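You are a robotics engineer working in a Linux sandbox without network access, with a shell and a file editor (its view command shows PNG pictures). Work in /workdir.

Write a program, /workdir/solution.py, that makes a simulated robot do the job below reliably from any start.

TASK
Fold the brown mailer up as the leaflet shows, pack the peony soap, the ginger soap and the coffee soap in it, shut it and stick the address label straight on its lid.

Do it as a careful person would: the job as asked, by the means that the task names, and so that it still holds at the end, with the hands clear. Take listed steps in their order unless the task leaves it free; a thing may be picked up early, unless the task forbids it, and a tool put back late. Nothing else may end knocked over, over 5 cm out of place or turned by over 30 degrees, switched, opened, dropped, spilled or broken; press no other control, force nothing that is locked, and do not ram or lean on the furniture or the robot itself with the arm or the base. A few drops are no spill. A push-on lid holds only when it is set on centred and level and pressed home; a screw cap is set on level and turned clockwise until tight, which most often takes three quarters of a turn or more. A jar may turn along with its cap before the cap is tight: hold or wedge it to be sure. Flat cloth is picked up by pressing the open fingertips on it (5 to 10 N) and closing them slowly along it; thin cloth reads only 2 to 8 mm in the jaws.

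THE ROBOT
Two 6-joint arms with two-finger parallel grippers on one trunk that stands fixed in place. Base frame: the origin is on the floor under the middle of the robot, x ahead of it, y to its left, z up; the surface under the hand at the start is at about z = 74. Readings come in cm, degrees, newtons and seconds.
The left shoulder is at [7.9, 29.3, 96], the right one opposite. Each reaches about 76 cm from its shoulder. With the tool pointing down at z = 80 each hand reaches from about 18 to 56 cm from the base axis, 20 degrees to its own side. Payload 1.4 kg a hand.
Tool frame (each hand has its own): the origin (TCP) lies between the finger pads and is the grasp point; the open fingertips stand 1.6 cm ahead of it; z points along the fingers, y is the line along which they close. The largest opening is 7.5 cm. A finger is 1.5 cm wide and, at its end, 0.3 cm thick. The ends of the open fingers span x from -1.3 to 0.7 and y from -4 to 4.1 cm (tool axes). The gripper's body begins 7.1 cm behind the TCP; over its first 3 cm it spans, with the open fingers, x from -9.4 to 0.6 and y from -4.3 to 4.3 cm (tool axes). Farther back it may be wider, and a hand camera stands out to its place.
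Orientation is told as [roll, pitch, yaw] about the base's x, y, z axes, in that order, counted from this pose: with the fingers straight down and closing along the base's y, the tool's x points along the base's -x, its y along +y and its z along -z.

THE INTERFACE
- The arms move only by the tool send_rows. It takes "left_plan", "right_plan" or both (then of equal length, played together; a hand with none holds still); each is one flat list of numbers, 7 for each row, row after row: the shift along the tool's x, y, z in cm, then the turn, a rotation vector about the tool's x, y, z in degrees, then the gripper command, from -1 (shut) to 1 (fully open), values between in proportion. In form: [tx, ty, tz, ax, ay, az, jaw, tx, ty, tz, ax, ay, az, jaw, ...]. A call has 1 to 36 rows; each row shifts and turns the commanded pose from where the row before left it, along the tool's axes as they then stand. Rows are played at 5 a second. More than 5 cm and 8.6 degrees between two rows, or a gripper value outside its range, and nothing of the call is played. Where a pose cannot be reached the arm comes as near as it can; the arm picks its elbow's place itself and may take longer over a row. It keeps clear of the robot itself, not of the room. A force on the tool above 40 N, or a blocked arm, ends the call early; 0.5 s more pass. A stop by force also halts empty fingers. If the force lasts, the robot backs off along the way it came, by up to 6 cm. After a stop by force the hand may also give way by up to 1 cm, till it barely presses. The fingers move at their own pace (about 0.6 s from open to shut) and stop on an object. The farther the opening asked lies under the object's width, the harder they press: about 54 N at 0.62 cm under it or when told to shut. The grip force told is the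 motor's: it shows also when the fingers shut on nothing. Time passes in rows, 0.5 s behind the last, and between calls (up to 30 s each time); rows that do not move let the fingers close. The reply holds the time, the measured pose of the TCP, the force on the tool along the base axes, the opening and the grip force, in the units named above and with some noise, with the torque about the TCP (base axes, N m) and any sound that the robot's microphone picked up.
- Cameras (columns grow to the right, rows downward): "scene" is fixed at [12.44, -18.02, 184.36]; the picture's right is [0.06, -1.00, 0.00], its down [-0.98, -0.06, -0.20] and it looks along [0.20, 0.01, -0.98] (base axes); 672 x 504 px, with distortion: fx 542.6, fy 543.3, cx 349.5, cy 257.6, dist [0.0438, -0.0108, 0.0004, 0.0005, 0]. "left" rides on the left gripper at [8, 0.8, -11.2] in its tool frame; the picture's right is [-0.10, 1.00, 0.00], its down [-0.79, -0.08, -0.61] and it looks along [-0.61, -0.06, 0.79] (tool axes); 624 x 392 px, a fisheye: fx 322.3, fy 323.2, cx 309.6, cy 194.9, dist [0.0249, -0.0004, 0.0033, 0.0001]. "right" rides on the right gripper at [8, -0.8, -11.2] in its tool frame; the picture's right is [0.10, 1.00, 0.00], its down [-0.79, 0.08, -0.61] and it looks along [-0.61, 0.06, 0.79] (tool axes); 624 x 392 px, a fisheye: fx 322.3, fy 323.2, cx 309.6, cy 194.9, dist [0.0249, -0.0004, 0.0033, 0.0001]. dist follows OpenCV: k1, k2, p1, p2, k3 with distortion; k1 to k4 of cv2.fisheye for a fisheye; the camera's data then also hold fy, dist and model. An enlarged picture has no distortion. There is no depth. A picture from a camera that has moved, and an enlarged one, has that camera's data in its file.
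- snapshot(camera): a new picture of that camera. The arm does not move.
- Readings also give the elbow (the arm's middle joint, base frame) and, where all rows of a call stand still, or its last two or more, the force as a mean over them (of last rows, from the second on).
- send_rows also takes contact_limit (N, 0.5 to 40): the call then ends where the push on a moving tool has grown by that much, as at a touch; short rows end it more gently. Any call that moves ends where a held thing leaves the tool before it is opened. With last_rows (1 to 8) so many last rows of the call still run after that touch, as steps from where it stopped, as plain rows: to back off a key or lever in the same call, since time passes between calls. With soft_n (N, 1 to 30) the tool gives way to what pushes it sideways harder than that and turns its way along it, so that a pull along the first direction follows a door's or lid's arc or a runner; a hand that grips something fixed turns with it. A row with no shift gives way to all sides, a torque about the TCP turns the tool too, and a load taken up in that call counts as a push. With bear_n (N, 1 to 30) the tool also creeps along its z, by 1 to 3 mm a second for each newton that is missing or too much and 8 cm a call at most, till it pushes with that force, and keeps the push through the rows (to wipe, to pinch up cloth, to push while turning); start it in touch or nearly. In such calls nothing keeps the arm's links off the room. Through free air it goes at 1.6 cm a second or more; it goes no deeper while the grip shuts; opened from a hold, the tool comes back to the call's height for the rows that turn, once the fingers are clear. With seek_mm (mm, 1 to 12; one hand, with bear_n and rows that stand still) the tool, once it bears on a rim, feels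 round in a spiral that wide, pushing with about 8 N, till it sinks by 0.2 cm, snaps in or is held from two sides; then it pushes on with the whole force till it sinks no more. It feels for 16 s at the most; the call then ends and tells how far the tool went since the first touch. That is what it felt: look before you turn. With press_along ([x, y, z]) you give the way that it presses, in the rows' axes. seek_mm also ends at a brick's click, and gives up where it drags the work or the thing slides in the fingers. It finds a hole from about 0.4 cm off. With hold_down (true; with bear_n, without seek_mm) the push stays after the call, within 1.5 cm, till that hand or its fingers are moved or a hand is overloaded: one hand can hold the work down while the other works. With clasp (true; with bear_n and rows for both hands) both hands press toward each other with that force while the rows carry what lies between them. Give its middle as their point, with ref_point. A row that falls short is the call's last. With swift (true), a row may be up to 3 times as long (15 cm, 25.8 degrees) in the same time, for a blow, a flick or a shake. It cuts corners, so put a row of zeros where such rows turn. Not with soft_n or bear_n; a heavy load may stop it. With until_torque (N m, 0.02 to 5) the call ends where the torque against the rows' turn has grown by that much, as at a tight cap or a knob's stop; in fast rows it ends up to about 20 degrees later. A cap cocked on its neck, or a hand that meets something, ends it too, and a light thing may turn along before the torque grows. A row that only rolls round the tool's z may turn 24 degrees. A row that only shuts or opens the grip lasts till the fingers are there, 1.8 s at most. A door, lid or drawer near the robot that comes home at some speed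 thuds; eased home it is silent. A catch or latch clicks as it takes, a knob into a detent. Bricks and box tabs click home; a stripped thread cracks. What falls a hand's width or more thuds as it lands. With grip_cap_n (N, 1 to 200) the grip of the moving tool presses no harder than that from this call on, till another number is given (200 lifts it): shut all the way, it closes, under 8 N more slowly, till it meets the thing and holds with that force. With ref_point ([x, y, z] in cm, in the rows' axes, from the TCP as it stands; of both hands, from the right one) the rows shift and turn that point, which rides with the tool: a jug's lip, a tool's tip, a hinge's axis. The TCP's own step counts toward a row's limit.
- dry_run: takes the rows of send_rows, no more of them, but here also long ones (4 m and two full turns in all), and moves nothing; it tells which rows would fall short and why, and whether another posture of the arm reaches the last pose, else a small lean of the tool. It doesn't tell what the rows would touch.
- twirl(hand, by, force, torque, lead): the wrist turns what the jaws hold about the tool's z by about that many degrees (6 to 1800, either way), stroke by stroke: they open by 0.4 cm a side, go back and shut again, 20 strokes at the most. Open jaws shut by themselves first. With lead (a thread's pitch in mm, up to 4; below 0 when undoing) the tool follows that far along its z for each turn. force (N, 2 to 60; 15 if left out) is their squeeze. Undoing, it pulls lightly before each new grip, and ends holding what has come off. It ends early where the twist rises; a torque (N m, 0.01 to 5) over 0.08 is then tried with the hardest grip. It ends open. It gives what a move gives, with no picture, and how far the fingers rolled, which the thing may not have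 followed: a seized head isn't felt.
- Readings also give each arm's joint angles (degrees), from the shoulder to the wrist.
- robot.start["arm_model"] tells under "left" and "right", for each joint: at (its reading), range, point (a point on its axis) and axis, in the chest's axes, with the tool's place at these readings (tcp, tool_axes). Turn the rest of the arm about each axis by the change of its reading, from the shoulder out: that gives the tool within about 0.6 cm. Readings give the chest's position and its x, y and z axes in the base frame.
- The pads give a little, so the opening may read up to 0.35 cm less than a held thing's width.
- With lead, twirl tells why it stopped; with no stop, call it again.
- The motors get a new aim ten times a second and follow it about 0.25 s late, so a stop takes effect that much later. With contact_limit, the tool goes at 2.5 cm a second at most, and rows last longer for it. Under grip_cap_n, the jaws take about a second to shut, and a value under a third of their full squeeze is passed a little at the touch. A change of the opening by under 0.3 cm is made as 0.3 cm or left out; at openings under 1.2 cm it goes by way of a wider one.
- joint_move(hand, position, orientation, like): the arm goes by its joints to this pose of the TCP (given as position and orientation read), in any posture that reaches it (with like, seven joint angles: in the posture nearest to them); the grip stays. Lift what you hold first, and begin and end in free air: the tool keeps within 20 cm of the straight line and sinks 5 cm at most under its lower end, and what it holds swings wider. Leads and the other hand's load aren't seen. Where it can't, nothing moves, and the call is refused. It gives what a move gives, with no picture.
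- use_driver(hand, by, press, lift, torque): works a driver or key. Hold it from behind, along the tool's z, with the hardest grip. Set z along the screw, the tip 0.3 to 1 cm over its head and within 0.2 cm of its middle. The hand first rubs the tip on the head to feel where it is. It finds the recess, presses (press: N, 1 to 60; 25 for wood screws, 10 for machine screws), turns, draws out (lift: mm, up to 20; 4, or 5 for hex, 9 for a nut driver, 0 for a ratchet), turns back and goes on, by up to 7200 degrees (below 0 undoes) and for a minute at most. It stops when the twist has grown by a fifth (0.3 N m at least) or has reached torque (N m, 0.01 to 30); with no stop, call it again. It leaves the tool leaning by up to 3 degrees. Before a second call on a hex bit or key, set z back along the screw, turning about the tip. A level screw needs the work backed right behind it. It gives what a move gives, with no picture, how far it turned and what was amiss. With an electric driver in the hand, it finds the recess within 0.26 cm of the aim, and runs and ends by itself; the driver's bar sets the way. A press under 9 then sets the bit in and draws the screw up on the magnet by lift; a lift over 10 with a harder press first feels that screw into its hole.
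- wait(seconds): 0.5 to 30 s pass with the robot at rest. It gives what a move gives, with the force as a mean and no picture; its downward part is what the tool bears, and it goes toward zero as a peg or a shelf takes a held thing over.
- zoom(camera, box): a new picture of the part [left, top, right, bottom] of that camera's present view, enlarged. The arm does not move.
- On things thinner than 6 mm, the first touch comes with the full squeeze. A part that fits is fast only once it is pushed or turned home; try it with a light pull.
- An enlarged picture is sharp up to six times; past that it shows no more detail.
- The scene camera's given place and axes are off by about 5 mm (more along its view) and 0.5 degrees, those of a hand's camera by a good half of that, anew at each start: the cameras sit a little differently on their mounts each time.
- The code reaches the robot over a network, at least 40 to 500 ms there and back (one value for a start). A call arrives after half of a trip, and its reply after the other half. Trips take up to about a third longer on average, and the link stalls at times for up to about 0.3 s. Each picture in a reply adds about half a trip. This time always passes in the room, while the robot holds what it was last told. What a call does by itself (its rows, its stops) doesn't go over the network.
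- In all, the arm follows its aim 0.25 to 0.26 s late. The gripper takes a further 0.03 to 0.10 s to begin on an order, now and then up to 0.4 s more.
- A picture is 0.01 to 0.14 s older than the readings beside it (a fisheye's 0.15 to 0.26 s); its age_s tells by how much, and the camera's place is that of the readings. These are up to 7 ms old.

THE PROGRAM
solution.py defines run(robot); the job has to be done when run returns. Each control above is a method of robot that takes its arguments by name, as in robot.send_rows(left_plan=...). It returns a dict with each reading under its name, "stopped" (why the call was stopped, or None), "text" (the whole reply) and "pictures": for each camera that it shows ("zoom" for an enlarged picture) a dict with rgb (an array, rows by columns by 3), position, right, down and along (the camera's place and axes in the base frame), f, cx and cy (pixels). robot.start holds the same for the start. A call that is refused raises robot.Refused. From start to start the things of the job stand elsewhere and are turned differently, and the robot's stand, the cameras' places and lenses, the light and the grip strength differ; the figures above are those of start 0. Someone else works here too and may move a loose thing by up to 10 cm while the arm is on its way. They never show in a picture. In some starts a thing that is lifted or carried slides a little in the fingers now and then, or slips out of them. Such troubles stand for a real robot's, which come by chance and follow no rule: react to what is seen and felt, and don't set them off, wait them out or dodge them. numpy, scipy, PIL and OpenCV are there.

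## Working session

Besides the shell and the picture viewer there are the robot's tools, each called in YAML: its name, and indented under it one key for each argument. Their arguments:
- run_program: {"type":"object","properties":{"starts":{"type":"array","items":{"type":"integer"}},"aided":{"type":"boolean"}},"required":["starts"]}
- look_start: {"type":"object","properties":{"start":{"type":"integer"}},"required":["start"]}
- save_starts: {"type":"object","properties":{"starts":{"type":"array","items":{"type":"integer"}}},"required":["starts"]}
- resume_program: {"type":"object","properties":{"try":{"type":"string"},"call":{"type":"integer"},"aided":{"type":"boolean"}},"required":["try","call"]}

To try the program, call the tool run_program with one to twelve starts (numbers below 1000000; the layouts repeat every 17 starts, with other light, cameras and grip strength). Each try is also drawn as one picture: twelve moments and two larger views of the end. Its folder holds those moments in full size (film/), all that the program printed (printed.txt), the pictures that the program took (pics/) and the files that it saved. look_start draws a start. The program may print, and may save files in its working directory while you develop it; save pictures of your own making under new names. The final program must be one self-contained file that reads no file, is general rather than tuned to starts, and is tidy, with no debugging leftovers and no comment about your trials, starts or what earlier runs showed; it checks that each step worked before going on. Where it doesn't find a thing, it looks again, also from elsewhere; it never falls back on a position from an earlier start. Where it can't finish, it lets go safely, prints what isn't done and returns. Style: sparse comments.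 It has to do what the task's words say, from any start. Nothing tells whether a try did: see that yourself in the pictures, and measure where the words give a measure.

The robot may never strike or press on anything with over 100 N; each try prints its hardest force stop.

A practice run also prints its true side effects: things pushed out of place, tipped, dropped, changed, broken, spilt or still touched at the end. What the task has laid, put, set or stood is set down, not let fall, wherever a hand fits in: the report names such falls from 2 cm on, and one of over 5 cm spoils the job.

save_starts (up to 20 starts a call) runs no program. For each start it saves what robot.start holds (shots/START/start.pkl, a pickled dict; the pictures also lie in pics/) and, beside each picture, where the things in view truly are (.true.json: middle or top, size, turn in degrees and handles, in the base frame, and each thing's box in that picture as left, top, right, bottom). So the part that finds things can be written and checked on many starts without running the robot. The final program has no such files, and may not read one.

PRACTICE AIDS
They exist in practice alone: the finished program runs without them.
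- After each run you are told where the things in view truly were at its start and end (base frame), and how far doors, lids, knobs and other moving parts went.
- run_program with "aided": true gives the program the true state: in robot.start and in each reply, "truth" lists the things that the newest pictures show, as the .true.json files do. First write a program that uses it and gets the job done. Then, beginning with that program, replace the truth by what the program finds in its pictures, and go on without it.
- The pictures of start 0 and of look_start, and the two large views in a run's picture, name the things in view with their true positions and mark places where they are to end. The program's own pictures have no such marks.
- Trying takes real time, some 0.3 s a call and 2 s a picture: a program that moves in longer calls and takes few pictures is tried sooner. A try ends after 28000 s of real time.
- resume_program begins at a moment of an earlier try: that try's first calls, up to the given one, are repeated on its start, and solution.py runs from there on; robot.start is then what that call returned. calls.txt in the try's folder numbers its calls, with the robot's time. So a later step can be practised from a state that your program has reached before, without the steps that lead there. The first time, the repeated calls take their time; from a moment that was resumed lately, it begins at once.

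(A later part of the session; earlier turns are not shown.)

```bash
cd /workdir; cat src/d_mailer.py src/e_track.py src/b_camera.py; cat exp/h.py exp/e20.py dev.py build.sh
```

```text
# The blank in its own frame (cm): origin under the middle of the base, x toward the lid, y to the left.
CARD = 0.28
HALF_X, HALF_Y, WALL = 5.9, 10.8, 6.75
LID_X, TUCK_X, TUCK_END = 12.65, 24.15, 30.3
TOP_Y, INNER_Y, INNER_END = 17.65, 18.35, 24.82
EAR_Y, EAR_END, WING_Y, WING_END = 10.5, 15.95, 9.73, 15.57


def blank_panels():
    """name: (parent, point on the crease, crease axis, outline)."""
    def both(half):
        return half + [(x, -y) for x, y in half[::-1]]

    notch = [(-12.63 + 1.07 * sin(a), 1.07 * cos(a)) for a in (0, 25, 50, 77)]
    panels = {
        "base": (None, None, None, both([(-HALF_X, HALF_Y), (HALF_X, HALF_Y)])),
        "front": ("base", (-HALF_X, 0), EY, both([(-HALF_X, EAR_Y), (-12.63, EAR_Y)] + notch)),
        "back": ("base", (HALF_X, 0), -EY, both([(HALF_X, EAR_Y), (LID_X, EAR_Y)])),
        "lid": ("back", (LID_X, 0), -EY, both([(LID_X, WING_Y), (TUCK_X, WING_Y)])),
        "tuck": ("lid", (TUCK_X, 0), -EY,
                 both([(TUCK_X, 9.22), (28.1, 9.22), (28.95, 9.05), (29.65, 8.58), (30.13, 7.87), (TUCK_END, 7.0)])),
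    }
    ear = [(6.17, EAR_Y), (6.17, 15.55), (6.57, EAR_END), (10.85, EAR_END), (12.22, 13.5), (12.42, EAR_Y)]
    wing = [(12.95, WING_Y), (13.1, 10.75), (13.55, 11.8), (14.2, 12.7), (15.1, 13.65), (16.3, 14.6),
            (17.8, WING_END), (21.4, WING_END), (23.45, WING_Y)]
    for hand, s in SIDE.items():
        def side(points):
            return [(x, s * y) for x, y in points]

        def strip(y0, x0, y1, x1):
            return side([(-x0, y0), (x0, y0), (x1, y1), (-x1, y1)])

        panels[hand + " outer"] = ("base", (0, s * HALF_Y), s * EX, strip(HALF_Y, 6.02, TOP_Y, 6.02))
        panels[hand + " top"] = (hand + " outer", (0, s * TOP_Y), s * EX, strip(TOP_Y, 5.62, INNER_Y, 5.6))
        panels[hand + " inner"] = (hand + " top", (0, s * INNER_Y), s * EX, strip(INNER_Y, 5.6, INNER_END, 5.33))
        panels[hand + " front ear"] = ("front", (0, s * EAR_Y), s * EX, side([(-x, y) for x, y in ear]))
        panels[hand + " back ear"] = ("back", (0, s * EAR_Y), s * EX, side(ear))
        panels[hand + " wing"] = ("lid", (0, s * WING_Y), s * EX, side(wing))
    return panels


PANELS = blank_panels()
NAMES = list(PANELS)
CREASES = NAMES[1:]


def fold(angles):
    """For each panel, the map from flat coordinates to the folded mailer's."""
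    frames = {"base": np.eye(4)}
    for name in CREASES:
        parent, point, axis, _ = PANELS[name]
        frames[name] = frames[parent] @ turn_about(vec(*point, CARD / 2), axis, angles.get(name, 0.0))
    return frames


def moved_by(name):
    return [] if name == "base" else [name] + moved_by(PANELS[name][0])


def sides_of(outline):
    """Start, end and outward normal of each side of a polygon."""
    a = np.array(outline, float)
    b = np.roll(a, -1, axis=0)
    t = unit(b - a) * np.sign(np.sum(a[:, 0] * b[:, 1] - a[:, 1] * b[:, 0]))
    return a, b, np.column_stack([t[:, 1], -t[:, 0]])


def panel_bounds():
    """Each panel's convex outline as rows of (normal, distance)."""
    bounds = np.tile(vec(0, 0, 1), (len(NAMES), 12, 1))
    for k, name in enumerate(NAMES):
        a, _, n = sides_of(cv2.convexHull(np.float32(PANELS[name][3]))[:, 0])
        bounds[k, :len(a)] = np.column_stack([n, dot(a, n)])
    return bounds


BOUNDS = panel_bounds()


def depth_in(points):
    """How far flat points (..., panel, 2) lie inside their panels."""
    return np.min(BOUNDS[..., 2] - dot(points[..., None, :], BOUNDS[..., :2]), axis=-1)


def edge_samples(step=0.7):
    """Points along all panel outlines: panel, place, outward normal, and the panel across a crease or -1."""
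    rows = []
    for k, name in enumerate(NAMES):
        for a, b, n in zip(*sides_of(PANELS[name][3])):
            count = max(1, int(norm(b - a) / step))
            for s in (np.arange(count) + 0.5) / count:
                p = a + s * (b - a)
                across = np.flatnonzero(depth_in(np.tile(p + 0.05 * n, (len(NAMES), 1))) > 0)
                rows.append((k, *p, 0, *n, 0, across[0] if len(across) else -1))
    rows = np.array(rows)
    return rows[:, 0].astype(int), rows[:, 1:4], rows[:, 4:7], rows[:, 7].astype(int)


EDGE_PANEL, EDGE_POINT, EDGE_NORMAL, EDGE_ACROSS = edge_samples()
CARRIES = np.array([[c in moved_by(name) for c in CREASES] for name in NAMES], float)


def hits(frames, eye, points):
    """For each ray from eye through a point and each panel: where it meets it, in units of the point's range."""
    back = np.array([inv(F) for F in frames])
    origin = back[:, :3, :3] @ eye + back[:, :3, 3]
    ray = np.einsum("kij,nj->nki", back[:, :3, :3], points - eye)
    t = (CARD / 2 - origin[:, 2]) / np.where(np.abs(ray[..., 2]) < 1e-9, 1e-9, ray[..., 2])
    inside = depth_in(origin[:, :2] + t[..., None] * ray[..., :2]) > 0
    return np.where(inside & (t > 0), t, np.inf)


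def box_corners(x, y, z):
    return np.array([(a, b, c) for a in x for b in y for c in z], float)


def hand_parts(hand, opening):
    """The hand as convex pieces in its tool frame."""
    finger = [(1.6, -0.4, 0.25), (0.0, -1.4, 0.45), (-1.7, -3.0, 0.7), (-5.5, -6.8, 2.3), (-7.1, -7.6, 2.3)]
    parts = []
    for s in (1, -1):
        rings = [box_corners((x, 0.65), (s * opening / 2, s * (opening / 2 + thick)), (z,)) for z, x, thick in finger]
        parts += [np.vstack(rings[:3]), np.vstack(rings[2:])]
    y = 0.8 * SIDE[hand]
    return parts + [box_corners((-9.4, 0.6), (-4.3, 4.3), (-7.1, -10.1)),
                    box_corners((-7.6, -1.2), (-3.2, 3.2), (-10.1, -20.0)),
                    np.vstack([box_corners((-1.5,), (-1.2, 1.2), (-11, -14)), box_corners((9,), (y - 1, y + 1), (-13, -15))]),
                    box_corners((6.3, 11.5), (y - 2.2, y + 2.2), (-10.2, -15.5))]


class View:
    """A picture prepared for finding card edges; source is the camera that took it."""

    def __init__(self, source, picture, arms):
        self.source = source
        self.camera = Camera(picture)
        self.given = self.camera.T
        self.q = arms[source].kin.solve(self.given @ inv(arms[source].eye))[0] if source in HANDS else None
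        smooth = cv2.GaussianBlur(self.camera.rgb.astype(np.float32), (0, 0), 0.8)
        self.warm = (smooth[..., 0] - smooth[..., 2]) / (smooth.sum(axis=2) + 60)
        self.light = np.log(smooth.sum(axis=2) + 40)
        self.hidden = None

    def mask_robot(self, arms, beyond):
        """Marks where the robot is in the picture, as far as it is nearer than beyond."""
        cam = self.camera
        mask = np.zeros(cam.rgb.shape[:2], np.uint8)
        for hand in HANDS:
            arm = arms[hand]
            T = arm.at if hand != self.source else cam.T @ inv(nudged(arm.eye, arm.error[Arm.MOUNT]))
            parts = [apply(T, part) for part in hand_parts(hand, arm.width)]
            if hand == self.source:
                parts = parts[:5]
            else:
                joints = arm.kin.joints(arm.q)[0]
                cube = box_corners(*[(-3.3, 3.3)] * 3)
                parts += [np.vstack([a + cube, b + cube]) for a, b in zip(joints[1:4], joints[2:5])]
            for part in parts:
                local = apply(inv(cam.T), np.vstack([part, (part[:, None] + part).reshape(-1, 3) / 2]))
                if local[:, 2].min() > -2 and norm(local).min() < beyond:
                    cv2.fillConvexPoly(mask, cv2.convexHull(np.int32(cam.pixels(local))), 1)
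        self.hidden = cv2.dilate(mask, np.ones((7, 7), np.uint8))

    def along(self, image, uv, normal, offsets):
        grid = np.float32(uv[:, None] + normal[:, None] * offsets[:, None])
        return cv2.remap(image, grid[..., 0], grid[..., 1], cv2.INTER_LINEAR, borderMode=cv2.BORDER_REPLICATE)


def find_fingertip(rgb, guess):
    """The pixel of a dark fingertip against a bright ground, or None."""
    u, v = np.int32(guess)
    patch = np.float32(rgb[v - 18:v + 26, u - 20:u + 20].max(axis=2))
    patch = cv2.resize(patch, None, fx=4, fy=4, interpolation=cv2.INTER_CUBIC)
    dark, bright = np.percentile(patch[-24:], 15), np.median(patch[:64])
    if bright < 1.8 * dark + 20:
        return None
    labels = cv2.connectedComponents(np.uint8(patch < (dark + bright) / 2))[1]
    ys, xs = np.nonzero(labels == np.bincount(labels[-16:].ravel(), minlength=2)[1:].argmax() + 1)
    end = ys < ys.min() + 16
    if ys.min() == 0 or np.ptp(xs[end]) > 40:
        return None
    return vec(u - 20, v - 18) + (vec(xs[end].mean(), ys.min()) + 0.5) / 4 - 0.5


def visible_edges(camera, place, angles):
    """The mailer's edges that a camera sees: pixel, normal, slopes of the pixel's offset, and their kind."""
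    folded = fold(angles)
    frames = np.array([place @ folded[name] for name in NAMES])
    eye = camera.T[:3, 3]
    R = frames[EDGE_PANEL, :3, :3]
    middle = dot(R, (EDGE_POINT + CARD / 2 * EZ)[:, None]) + frames[EDGE_PANEL, :3, 3]
    outward, up = dot(R, EDGE_NORMAL[:, None]), R[:, :, 2]
    facing = dot(unit(eye - middle), up)
    P = middle + up * np.sign(facing)[:, None] * CARD / 2
    uv = camera.project(P)
    keep = camera.inside(uv, 5) & (np.abs(facing) > 0.12) & ((P - eye) @ camera.T[:3, 2] > 2)
    index = np.flatnonzero(keep)
    t = hits(frames, eye, P[index] - 0.15 * outward[index])
    t[np.arange(len(index)), EDGE_PANEL[index]] = np.inf
    index = index[t.min(axis=1) > 1]
    P, uv, outward, up = P[index], uv[index], outward[index], up[index]
    tangent = unit(camera.project(P + 0.05 * np.cross(up, outward)) - uv)
    normal = tangent[:, ::-1] * (1, -1)
    normal *= np.sign(dot(normal, camera.project(P + 0.05 * outward) - uv))[:, None]
    push = np.column_stack([dot(camera.project(P + 0.02 * e) - uv, normal) / 0.02 for e in np.eye(3)])
    aside = unit(push)
    against_card = np.isfinite(hits(frames, eye, P + 0.5 * aside).min(axis=1))

    def turning(point, axes):
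        return np.radians(np.cross(P - point, push) @ axes.T)

    creases = np.zeros((len(P), len(CREASES)))
    for k, name in enumerate(CREASES):
        F = frames[k + 1]
        creases[:, k] = turning(apply(F, (*PANELS[name][1], CARD / 2)), F[:3, :3] @ PANELS[name][2])
    creases *= CARRIES[EDGE_PANEL[index]]
    slopes = np.hstack([push, turning(place[:3, 3], np.eye(3)), creases, -push, -turning(eye, np.eye(3))])
    across = EDGE_ACROSS[index]
    bend = dot(frames[across, :3, 2], up)
    useful = (across < 0) | (bend < 0.85)
    return uv[useful], normal[useful], slopes[useful], against_card[useful], index[useful]


def edge_strength(view, uv, normal, against_card, reach):
    """How much each offset along the normal looks like the expected edge."""
    offsets = np.arange(-reach - 1.5, reach + 1.6, 0.5)
    warm, light = (view.along(image, uv, normal, offsets) for image in (view.warm, view.light))
    cooler, darker = warm[:, :-6] - warm[:, 6:], light[:, :-6] - light[:, 6:]
    strength = np.where(against_card[:, None], np.abs(darker) / 0.25, cooler / 0.16)
    strength *= np.clip(warm[:, :-6] / 0.08, 0, 1)
    return offsets[3:-3], strength * (view.along(view.hidden, uv, normal, offsets[3:-3]) == 0)


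def support(view, place, angles):
    """How well a picture bears out the edges of a mailer in this place and shape."""
    uv, normal, _, against_card, _ = visible_edges(view.camera, place, angles)
    if not len(uv):
        return 0.0
    offsets, strength = edge_strength(view, uv, normal, against_card, 4)
    found = np.max(np.clip(strength, 0, 1) * np.exp(-0.5 * (offsets / 3.0) ** 2), axis=1)
    return np.sum((found - 0.3) * (view.along(view.hidden, uv, normal, np.zeros(1))[:, 0] == 0))


class Tracker:
    """Kalman filter over the mailer's place and creases and the errors of the arms and cameras."""

    PLACE, ANGLES, OWN = slice(0, 6), slice(6, 22), 22
    BLOCK = {"left": slice(22, 52), "right": slice(52, 82), "scene": slice(82, 88)}

    def __init__(self, arms):
        self.arms = arms
        self.place = on_table(0, 0, 0)
        self.angles = dict.fromkeys(CREASES, 0.0)
        self.scene_error = np.zeros(6)
        self.cov = np.diag(np.r_[2, 2, 0.01, 0.01, 0.01, 4, [0.1] * 16, Arm.SPREAD, Arm.SPREAD, [0.5] * 3, [0.4] * 3] ** 2)
        self.seen_from = {h: arms[h].q for h in HANDS}
        for hand in HANDS:
            q = arms[hand].kin.solve(pose((38, 12 * SIDE[hand], 82), TOOL_DOWN))[0]
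            slopes = np.zeros((3, len(self.cov)))
            slopes[:, self.BLOCK[hand]][:, :24] = arms[hand].model(q, 0.0, True)[1][:3]
            self.measure(slopes, np.zeros(3), 0.45)

    def measure(self, slopes, surprise, sigma):
        gain = self.cov @ slopes.T @ np.linalg.inv(slopes @ self.cov @ slopes.T + sigma ** 2 * np.eye(len(slopes)))
        self.shift(gain @ surprise)
        self.cov -= gain @ slopes @ self.cov

    def shift(self, d):
        self.place = nudged(self.place, d[self.PLACE])
        self.angles = {name: self.angles[name] + x for name, x in zip(CREASES, d[self.ANGLES])}
        self.scene_error += d[self.BLOCK["scene"]]
        for hand in HANDS:
            self.arms[hand].error += d[self.BLOCK[hand]]

    def forget(self, k, sigma):
        self.cov[k, :] = self.cov[:, k] = 0
        self.cov[k, k] = sigma ** 2

    def expect(self, angles, sigma):
        for name, angle in angles.items():
            self.angles[name] = float(angle)
            self.forget(6 + CREASES.index(name), sigma)

    def may_have_moved(self, far, turn):
        self.cov[[0, 1, 5], [0, 1, 5]] += vec(far, far, turn) ** 2

    def age(self, hand):
        """The part of an arm's error that its model doesn't cover fades as the arm moves on."""
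        arm, first = self.arms[hand], self.BLOCK[hand].start
        k = np.arange(first, first + 30)[Arm.PASSING]
        keep = 0.9 * np.exp(-norm(arm.q - self.seen_from[hand]) / 60)
        arm.error[Arm.PASSING] *= keep
        self.cov[k, :] *= keep
        self.cov[:, k] *= keep
        self.cov[k, k] += (1 - keep ** 2) * Arm.SPREAD[Arm.PASSING] ** 2
        self.seen_from[hand] = arm.q

    def fit_mount(self, hand, views):
        """Places the hand's camera by where the open fingertips appear in its pictures."""
        arm, cam = self.arms[hand], views[0].camera
        columns = np.arange(len(self.cov))[self.BLOCK[hand]][Arm.MOUNT]
        for tip in (vec(0.6, 3.98, 1.6), vec(0.6, -3.98, 1.6)):
            def pixel(change):
                return cam.pixels(apply(inv(nudged(arm.eye, arm.error[Arm.MOUNT] + change)), tip))

            found = [find_fingertip(view.camera.rgb, pixel(0)) for view in views]
            found = [uv for uv in found if uv is not None and norm(uv - pixel(0)) < 17]
            if found:
                slopes = np.zeros((2, len(self.cov)))
                slopes[:, columns] = np.transpose([(pixel(0.01 * e) - pixel(0)) / 0.01 for e in np.eye(6)])
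                self.measure(slopes, np.median(found, axis=0) - pixel(0), 0.8)

    def camera_pose(self, view):
        if view.source == "scene":
            return nudged(view.given, self.scene_error), np.eye(6)
        return self.arms[view.source].camera_pose(view.q)
< truncated lines 319-330 >
            G.append(np.zeros((6, len(self.cov))))
            G[-1][:, self.BLOCK[view.source]] = slopes
            poses.append(T)
            view.camera.T = T
            view.mask_robot(self.arms, norm(T[:3, 3] - self.place[:3, 3]) + 12)
        G = np.vstack(G)
        if shapes:
            self.expect(shapes[0], 3)
            doubtful = np.any([CARRIES[:, CREASES.index(name)] for name in shapes[0]], axis=0)
            y = self.align(views, poses, G @ self.cov @ G.T + 1e-4 * np.eye(len(G)), doubtful)[0]
            place = nudged(self.place, y[self.PLACE])
            angles = {name: self.angles[name] + x for name, x in zip(CREASES, y[self.ANGLES])}
            self.scores = [sum(support(view, place, {**angles, **shape}) for view in views) for shape in shapes]
            self.expect(shapes[np.argmax(self.scores)], 3)
        prior = G @ self.cov @ G.T + 1e-4 * np.eye(len(G))
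        y, info, found = self.align(views, poses, prior)
        gain = self.cov @ G.T @ np.linalg.inv(prior)
        self.shift(gain @ y)
        targets = [nudged(T, d) for T, d in zip(poses, y[self.OWN:].reshape(-1, 6))]
        left = [twist_between(self.camera_pose(view)[0], T) for view, T in zip(views, targets)]
        self.shift(gain @ np.concatenate([np.zeros(self.OWN), *left]))
        self.cov -= gain @ (prior - np.linalg.inv(info)) @ gain.T
        self.cov = (self.cov + self.cov.T) / 2
        for view in views:
            view.camera.T = self.camera_pose(view)[0]
        return found

    def align(self, views, poses, prior, ignored=np.zeros(len(NAMES), bool)):
        y, stiff = np.zeros(len(prior)), np.linalg.inv(prior)
        for trust in (1, 0.8, 0.6, 0.4, 0.25, 0.12, 0.05, 0, 0):
            place = nudged(self.place, y[self.PLACE])
            angles = {name: self.angles[name] + x for name, x in zip(CREASES, y[self.ANGLES])}
            rows = []
            for k, (view, T) in enumerate(zip(views, poses)):
                own = slice(self.OWN + 6 * k, self.OWN + 6 * k + 6)
                view.camera.T = nudged(T, y[own])
                uv, normal, slopes, against_card, index = visible_edges(view.camera, place, angles)
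                if not len(uv):
                    continue
                J = np.zeros((len(uv), len(y)))
                J[:, :self.OWN], J[:, own] = slopes[:, :self.OWN], slopes[:, self.OWN:]
                spread = np.minimum(trust * np.sqrt(dot(J @ prior, J)), 22) + 1.3
                offsets, strength = edge_strength(view, uv, normal, against_card, np.ceil(2.2 * spread.max()))
                peaks = strength * (strength >= ndimage.maximum_filter1d(strength, 3, axis=1))
                score = np.minimum(peaks, 1.2) * np.exp(-0.35 * (offsets / spread[:, None]) ** 2)
                best = np.argmax(score * (np.abs(offsets) < 2.2 * spread[:, None]), axis=1)
                n = np.arange(len(uv))
                a, b, c = (strength[n, np.clip(best + i, 0, len(offsets) - 1)] for i in (-1, 0, 1))
                d = offsets[best] + 0.25 * np.clip((c - a) / np.maximum(2 * b - a - c, 1e-6), -1, 1)
                weight = np.clip((peaks[n, best] - 0.2) / 0.6, 0, 1) * (np.abs(d) < 2.2 * spread)
                free = (view.along(view.hidden, uv, normal, np.zeros(1))[:, 0] == 0) & ~ignored[EDGE_PANEL[index]]
                rows.append((J[free], d[free], weight[free], spread[free], index[free]))
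                view.last = uv[free], normal[free], d[free], weight[free]
            if not rows:
                return 0 * y, stiff, {}
            J, d, weight, spread, index = (np.concatenate(part) for part in zip(*rows))
            step = np.zeros(len(y))
            for _ in range(6):
                w = weight / (1 + ((d - J @ step) / (0.6 * spread)) ** 2) / (spread + 0.5) ** 2
                info = stiff + J.T @ (J * w[:, None])
                step = np.linalg.solve(info, J.T @ (w * d) - stiff @ y)
            y += step
        good = (weight > 0.2) & (np.abs(d - J @ step) < 1.5)
        panel = EDGE_PANEL[index]
        return y, info, {name: (int(good[panel == k].sum()), int(np.sum(panel == k))) for k, name in enumerate(NAMES)}


class Camera:
    """A picture with its lens model; T is the camera's pose (right, down, along)."""

    def __init__(self, picture):
        self.rgb = picture["rgb"]
        u, _, v = np.linalg.svd(np.array([picture["right"], picture["down"], picture["along"]]).T)
        self.T = pose(picture["position"], u @ v)
        self.f = vec(picture["f"], picture.get("fy", picture["f"]))
        self.c = vec(picture["cx"], picture["cy"])
        self.fisheye = picture.get("model") == "fisheye"
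        self.dist = np.array(picture.get("dist", np.zeros(5)), float)
        self.size = vec(self.rgb.shape[1], self.rgb.shape[0])

    def pixels(self, P):
        """Pixels of points given in the camera's own frame."""
        k = self.dist
        if self.fisheye:
            r = np.maximum(np.hypot(P[..., 0], P[..., 1]), 1e-9)
            t = np.arctan2(r, P[..., 2])
            t2 = t * t
            xy = P[..., :2] * (t * (1 + t2 * (k[0] + t2 * (k[1] + t2 * (k[2] + t2 * k[3])))) / r)[..., None]
        else:
            xy = np.clip(P[..., :2] / np.maximum(P[..., 2:], 1e-3), -1.3, 1.3)
            x, y = xy[..., 0], xy[..., 1]
            r2 = x * x + y * y
            g = 1 + r2 * (k[0] + r2 * (k[1] + r2 * k[4]))
            xy = np.stack([x * g + 2 * k[2] * x * y + k[3] * (r2 + 2 * x * x),
                           y * g + k[2] * (r2 + 2 * y * y) + 2 * k[3] * x * y], -1)
        return xy * self.f + self.c

    def project(self, P):
        return self.pixels(apply(inv(self.T), P))

    def inside(self, uv, border=2):
        return np.all((uv >= border) & (uv <= self.size - 1 - border), -1)

    def rays(self, uv):
        """Unit rays through pixels, in the camera's own frame."""
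        K = np.array([[self.f[0], 0, self.c[0]], [0, self.f[1], self.c[1]], [0, 0, 1]])
        undistort = cv2.fisheye.undistortPoints if self.fisheye else cv2.undistortPoints
        xy = undistort(np.asarray(uv, float).reshape(-1, 1, 2), K, self.dist)[:, 0]
        d = np.column_stack([xy, np.ones(len(xy))])
        return d / np.linalg.norm(d, axis=1, keepdims=True)

    def on_plane(self, uv, z):
        d = self.rays(uv) @ self.T[:3, :3].T
        return self.T[:3, 3] + d * ((z - self.T[2, 3]) / d[:, 2:])

    def sample(self, P, image=None):
        """The picture resampled at a grid of points, and where that grid is in view."""
        uv = self.project(P).astype(np.float32)
        image = self.rgb if image is None else image
        return cv2.remap(image, uv[..., 0], uv[..., 1], cv2.INTER_LINEAR), self.inside(uv)

class Counted:
    def __init__(s,r,n=0): s.r=r;s.n=n;s.start=r.start;s.Refused=r.Refused;s.truth=r.start.get('truth');s.known={}
    def __getattr__(s,k):
        def f(**kw):
            s.n+=1;rep=getattr(s.r,k)(**kw)
            if 'truth' in rep: s.truth=rep['truth']
            return rep
        return f
def tru(J): return {'truth':J.robot.truth}
def ckpt(J,name):
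    r=J.robot;J.robot=J.arms.robot=None;J.arms.reply={k:v for k,v in J.arms.reply.items() if k!='pictures'};J.ncalls=r.n
    dump(J.__dict__,f'ck_{name}.pkl');J.robot=J.arms.robot=r;print(f'== {name} call {r.n}',flush=True)
def begin(robot):
    if not _os.path.exists('/workdir/resume.txt'): return Job(Counted(robot)),False
    J=Job.__new__(Job);J.__dict__.update(load('/workdir/runs/'+open('/workdir/resume.txt').read().strip()))
    J.robot=J.arms.robot=Counted(robot,J.ncalls)
    for a in J.arms.arm.values():
        if a.trim.ndim==1: a.trim=np.zeros((2,6));a.step=Step(a.__dict__.pop('goal'),a.jaw)
    return J,True
def S(J,tag,hands=HANDS,finger=0):
    out=[tag]
    for h in hands:
        A=J.arms[h];s=SIDE[h];T=J.at(h);G=Step(inv(J.place)@A.goal).mirrored(s).T
        tip=vec(.3,finger*(A.width/2+.12),1.6);tg=vec(.3,finger*(A.step.opening/2+.12),1.6)
        out.append(f"{h[0]}{apply(T,tip).round(1)} e{(apply(T,tg)-apply(G,tg)).round(1)}{twist_between(G,T)[3:].round()} x{(J.place[:3,:3].T@A.exerted(tip*(1,s,1))*(1,s,1)).round()} w{A.width:.1f}"+(f" g{J.arms.reply[h+'_gripper_force']:.0f}" if J.arms.reply.get(h+'_gripper_force',0)>2 else ''))
    t=truth_of(tru(J)).get('brown mailer')
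    if t:
        D=inv(J.place)@on_table(*t['centre'][:2],t['yaw']+90)
        out.append(f"M{D[:2,3].round(1)} {heading(D):.0f}"+(f" tilt{t['tilt']} z{t['centre'][2]}" if t['tilt'] or t['centre'][2]>74.25 else ''))
    print(re.sub(r'\s+',' ',' '.join(out)),fmt_angles({k:v for k,v in true_angles(tru(J)).items() if abs(v-SHOWN.get(k,0))>1.5}),notes_of(J.arms.reply),flush=True)
    SHOWN.update({k:v for k,v in true_angles(tru(J)).items() if abs(v-SHOWN.get(k,0))>1.5})
SHOWN={}
_look=Job.look
def logged_look(J,*sources,tag='',shapes=()):
    raw={};pic=View.__init__
    def grab(s,source,picture,arms): raw[source]=picture;pic(s,source,picture,arms)
    View.__init__=grab;views=[J.picture(s) for s in sources];View.__init__=pic
    r=J.arms.robot;J.arms.robot=None;J.arms.reply={k:v for k,v in J.arms.reply.items() if k!='pictures'}
    dump(dict(track=J.track,raw=raw,truth=r.truth,tag=tag,shapes=shapes),f'look_{r.n:03d}.pkl');J.arms.robot=r
    J.found=J.track.fit(views,shapes);ta=true_angles(tru(J))
    print(f'  look{r.n} {tag}',np.sum(list(J.found.values()),0),J.place[:2,3],'%.1f'%heading(J.place),' '.join(f'{short(k)}{J.angles[k]:.0f}/{v:.0f}' for k,v in ta.items() if abs(v-J.angles[k])>2.5),flush=True)
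    return views
Job.look=logged_look
def cheat(J,sigma=1.5):
    J.track.expect(true_angles(tru(J)),sigma)
def calibrate(J):
    J.track.place=true_box(J.robot.start)
    J.arms.move({h:shifted(J.arms[h].goal,EZ*2) for h in HANDS})
    V=[]
    for yaw,lean,x,y,z in ((-80,15,0,17,12),(-20,10,-1,14,11),(-110,30,2,13,10)):
        J.move({h:touch((x,y,z),tilted(yaw,lean,-60)) for h in HANDS},rest=3,spin=40)
        V+=J.look(*HANDS)
    for h in HANDS: J.track.fit_mount(h,[v for v in V if v.source==h])
    J.look(*HANDS)

_corr=Arm.correct
VERB=[0]
def corr(s):
    if VERB[0]: print('   settle',s.name[0],'%.2f'%s.miss(),s.kin.solve(s.reading_for(s.goal,0.))[0]-(s.q-s.PLAY*s.push()),s.way)
    _corr(s)
Arm.correct=corr
LOG=[]
_note=Arms.note
def note(s,reply):
    _note(s,reply)
    LOG.append({h:dict(aim=s[h].aim,read=s[h].read,goal=s[h].goal,way=s[h].way,f=reply[h+'_wrist_force'],t=reply[h+'_torque'],q=reply[h+'_joint angles'],w=s[h].width) for h in HANDS})
    LOG[-1]['text']=notes_of(reply)
    if reply.get('stopped') or 'as far as' in reply['text']: print('  !!',s.robot.n,notes_of(reply),flush=True)
    pickle.dump(LOG,open('log.pkl','wb'))
Arms.note=note
PARK=touch((0,17,13),tilted(-30,15,-60),7.5)
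def after(J,tag,nominal,*src):
    J.track.expect(nominal,6)
    if 'DRY' not in globals():
        J.track.may_have_moved(.4,1.5);J.look(*src);S(J,tag,[])
        for k,v in nominal.items():
            if v>0 and abs(true_angles(tru(J)).get(k,v)-v)>15: raise Failed(tag)
        cheat(J)
    else: print(tag)
def ears(J):
    J.travel({'left':touch((-12,8,9),tilted(-90,25,-90),0)})
    fold_front(J,'left');J.travel({h:PARK for h in HANDS});after(J,'frontf',{'front':88,'left front ear':-36,'right front ear':-36},*HANDS)
    for h in HANDS:
        o=OTHER[h]
        hold_front(J,o);fold_front_ear(J,h);let_go_front(J,o)
        J.travel({h:PARK,o:PARK});after(J,'fearf',{h+' front ear':90},h)
    for h in HANDS:
        o=OTHER[h]
        fold_back_ear(J,h)
        J.travel({h:PARK,o:PARK});after(J,'earf',{h+' back ear':90},h)
def first_side(J):
    raise_back(J)
    J.travel({'left':touch((-1,19,11),tilted(-30,27,-40),0)})
    J.track.may_have_moved(.4,1.5);J.look('left');S(J,'alone',['right'])
    if 'DRY' not in globals() and true_angles(tru(J)).get('back',85)<70: return
    ckpt(J,'back')
    roll_side(J,'left')
    ckpt(J,'squeezed')
    J.move({'left':at_side(8,1.9,0,27,3)},rest=3);S(J,'open',[]);J.arms.wait(1);S(J,'open',[])
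def run(robot):
    J,resumed=begin(robot)
    J.travel({'right':PARK})
    pry_front(J,'left')
    for h in HANDS:
        pry_back_ear(J,h)
        pry_side(J,h)
        J.travel({h:PARK})
    ckpt(J,'pried')
    if 'DRY' not in globals() and true_angles(tru(J)).get('right top',20)<12: return
    ears(J)
    ckpt(J,'ears')
    first_side(J)
# development helpers (not part of the final program)
import pickle, time as _time, json as _json, os as _os
np.set_printoptions(precision=2, suppress=True, linewidth=200)
LONG={'left front ear':'left front ear','right front ear':'right front ear','left back ear':'left back ear','right back ear':'right back ear','left outer wall':'left outer','right outer wall':'right outer','left wall top':'left top','right wall top':'right top','left inner wall':'left inner','right inner wall':'right inner','front wall':'front','back wall':'back','lid':'lid','tuck flap':'tuck','left lid wing':'left wing','right lid wing':'right wing'}
def short(n): return ''.join(w[0] for w in n.split()) if ' ' in n else n[0].upper()
def truth_of(reply): return {t['name']:t for t in reply.get('truth',[]) or []}
def true_angles(reply): return {LONG[n[13:]]:t['now'] for n,t in truth_of(reply).items() if n[13:] in LONG and 'now' in t}
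def true_box(reply):
    t=truth_of(reply).get('brown mailer')
    if not t: return None
    B=on_table(*t['centre'][:2],t['yaw']+90)
    ax=[np.cross(t2['axis'],EZ) if n[13:]=='front wall' else None for n,t2 in truth_of(reply).items() if n[13:]=='front wall']
    return B
def fmt_angles(a): return ' '.join(f'{short(k)}{v:.0f}' for k,v in sorted(a.items()) if abs(v)>=.5)
def notes_of(r): return ' '.join('|'+l[:170] for l in r.get('text','').split('\n') if l.strip() and not l.startswith(('time','left_','right_','chest','left joints','right joints','stops so far')))
def overlay(view,path=None,arms=None):
    im=np.ascontiguousarray(view.camera.rgb.copy())
    if view.hidden is not None:
        cs,_=cv2.findContours(view.hidden,cv2.RETR_LIST,cv2.CHAIN_APPROX_NONE);cv2.drawContours(im,cs,-1,(255,0,255),1)
    im=cv2.resize(im,None,fx=2,fy=2,interpolation=cv2.INTER_CUBIC)
    for uv,n,d,w in zip(*getattr(view,'last',[])):
        c=(0,255,0) if w>.2 and abs(d)<1.5 else (255,0,0)
        cv2.circle(im,tuple(np.int32((uv*2+.5)*8)),12,c,-1,cv2.LINE_AA,3)
    if path: cv2.imwrite(path,im[...,::-1])
    return im
class _P(pickle.Pickler):
    def persistent_id(s,o): return o.__name__ if isinstance(o,type) and globals().get(o.__name__) is o and o.__name__!='Rotation' else None
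class _U(pickle.Unpickler):
    def persistent_load(s,n): return globals()[n]
def dump(o,p):
    with open(p,'wb') as f: _P(f).dump(o)
def load(p): return _U(open(p,'rb')).load()
#!/bin/bash
# build.sh exp/file.py [resume checkpoint] : sources + dev helpers + experiment -> solution.py
cd /workdir; cat src/[a-y]_*.py dev.py exp/h.py $1 > solution.py; python3 -m py_compile solution.py
if [ -n "$2" ]; then echo $2 > resume.txt; else rm -f resume.txt; fi
```

```bash
cd /workdir; ls runs/038_start10 runs/038_start10/pics | head -80
```

```text
runs/038_start10:
calls.txt
ck_back.pkl
ck_ears.pkl
ck_pried.pkl
ck_squeezed.pkl
film
film.png
log.pkl
look_043.pkl
look_049.pkl
look_051.pkl
look_059.pkl
look_061.pkl
look_069.pkl
look_071.pkl
look_079.pkl
look_081.pkl
look_089.pkl
look_091.pkl
look_100.pkl
look_103.pkl
look_110.pkl
look_112.pkl
look_119.pkl
look_136.pkl
look_147.pkl
look_158.pkl
look_171.pkl
look_183.pkl
look_200.pkl
pics
printed.txt
solution.py

runs/038_start10/pics:
051_right.json
051_right.png
055_left.json
055_left.png
063_left.json
063_left.png
065_left.json
065_left.png
075_left.json
075_left.png
078_left.json
078_left.png
088_left.json
088_left.png
091_left.json
091_left.png
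101_left.json
101_left.png
103_left.json
103_left.png
114_left.json
114_left.png
116_left.json
116_left.png
127_left.json
127_left.png
131_right.json
131_right.png
139_right.json
139_right.png
141_right.json
141_right.png
150_right.json
150_right.png
168_left.json
168_left.png
169_right.json
169_right.png
182_left.json
182_left.png
195_right.json
195_right.png
209_left.json
209_left.png
```

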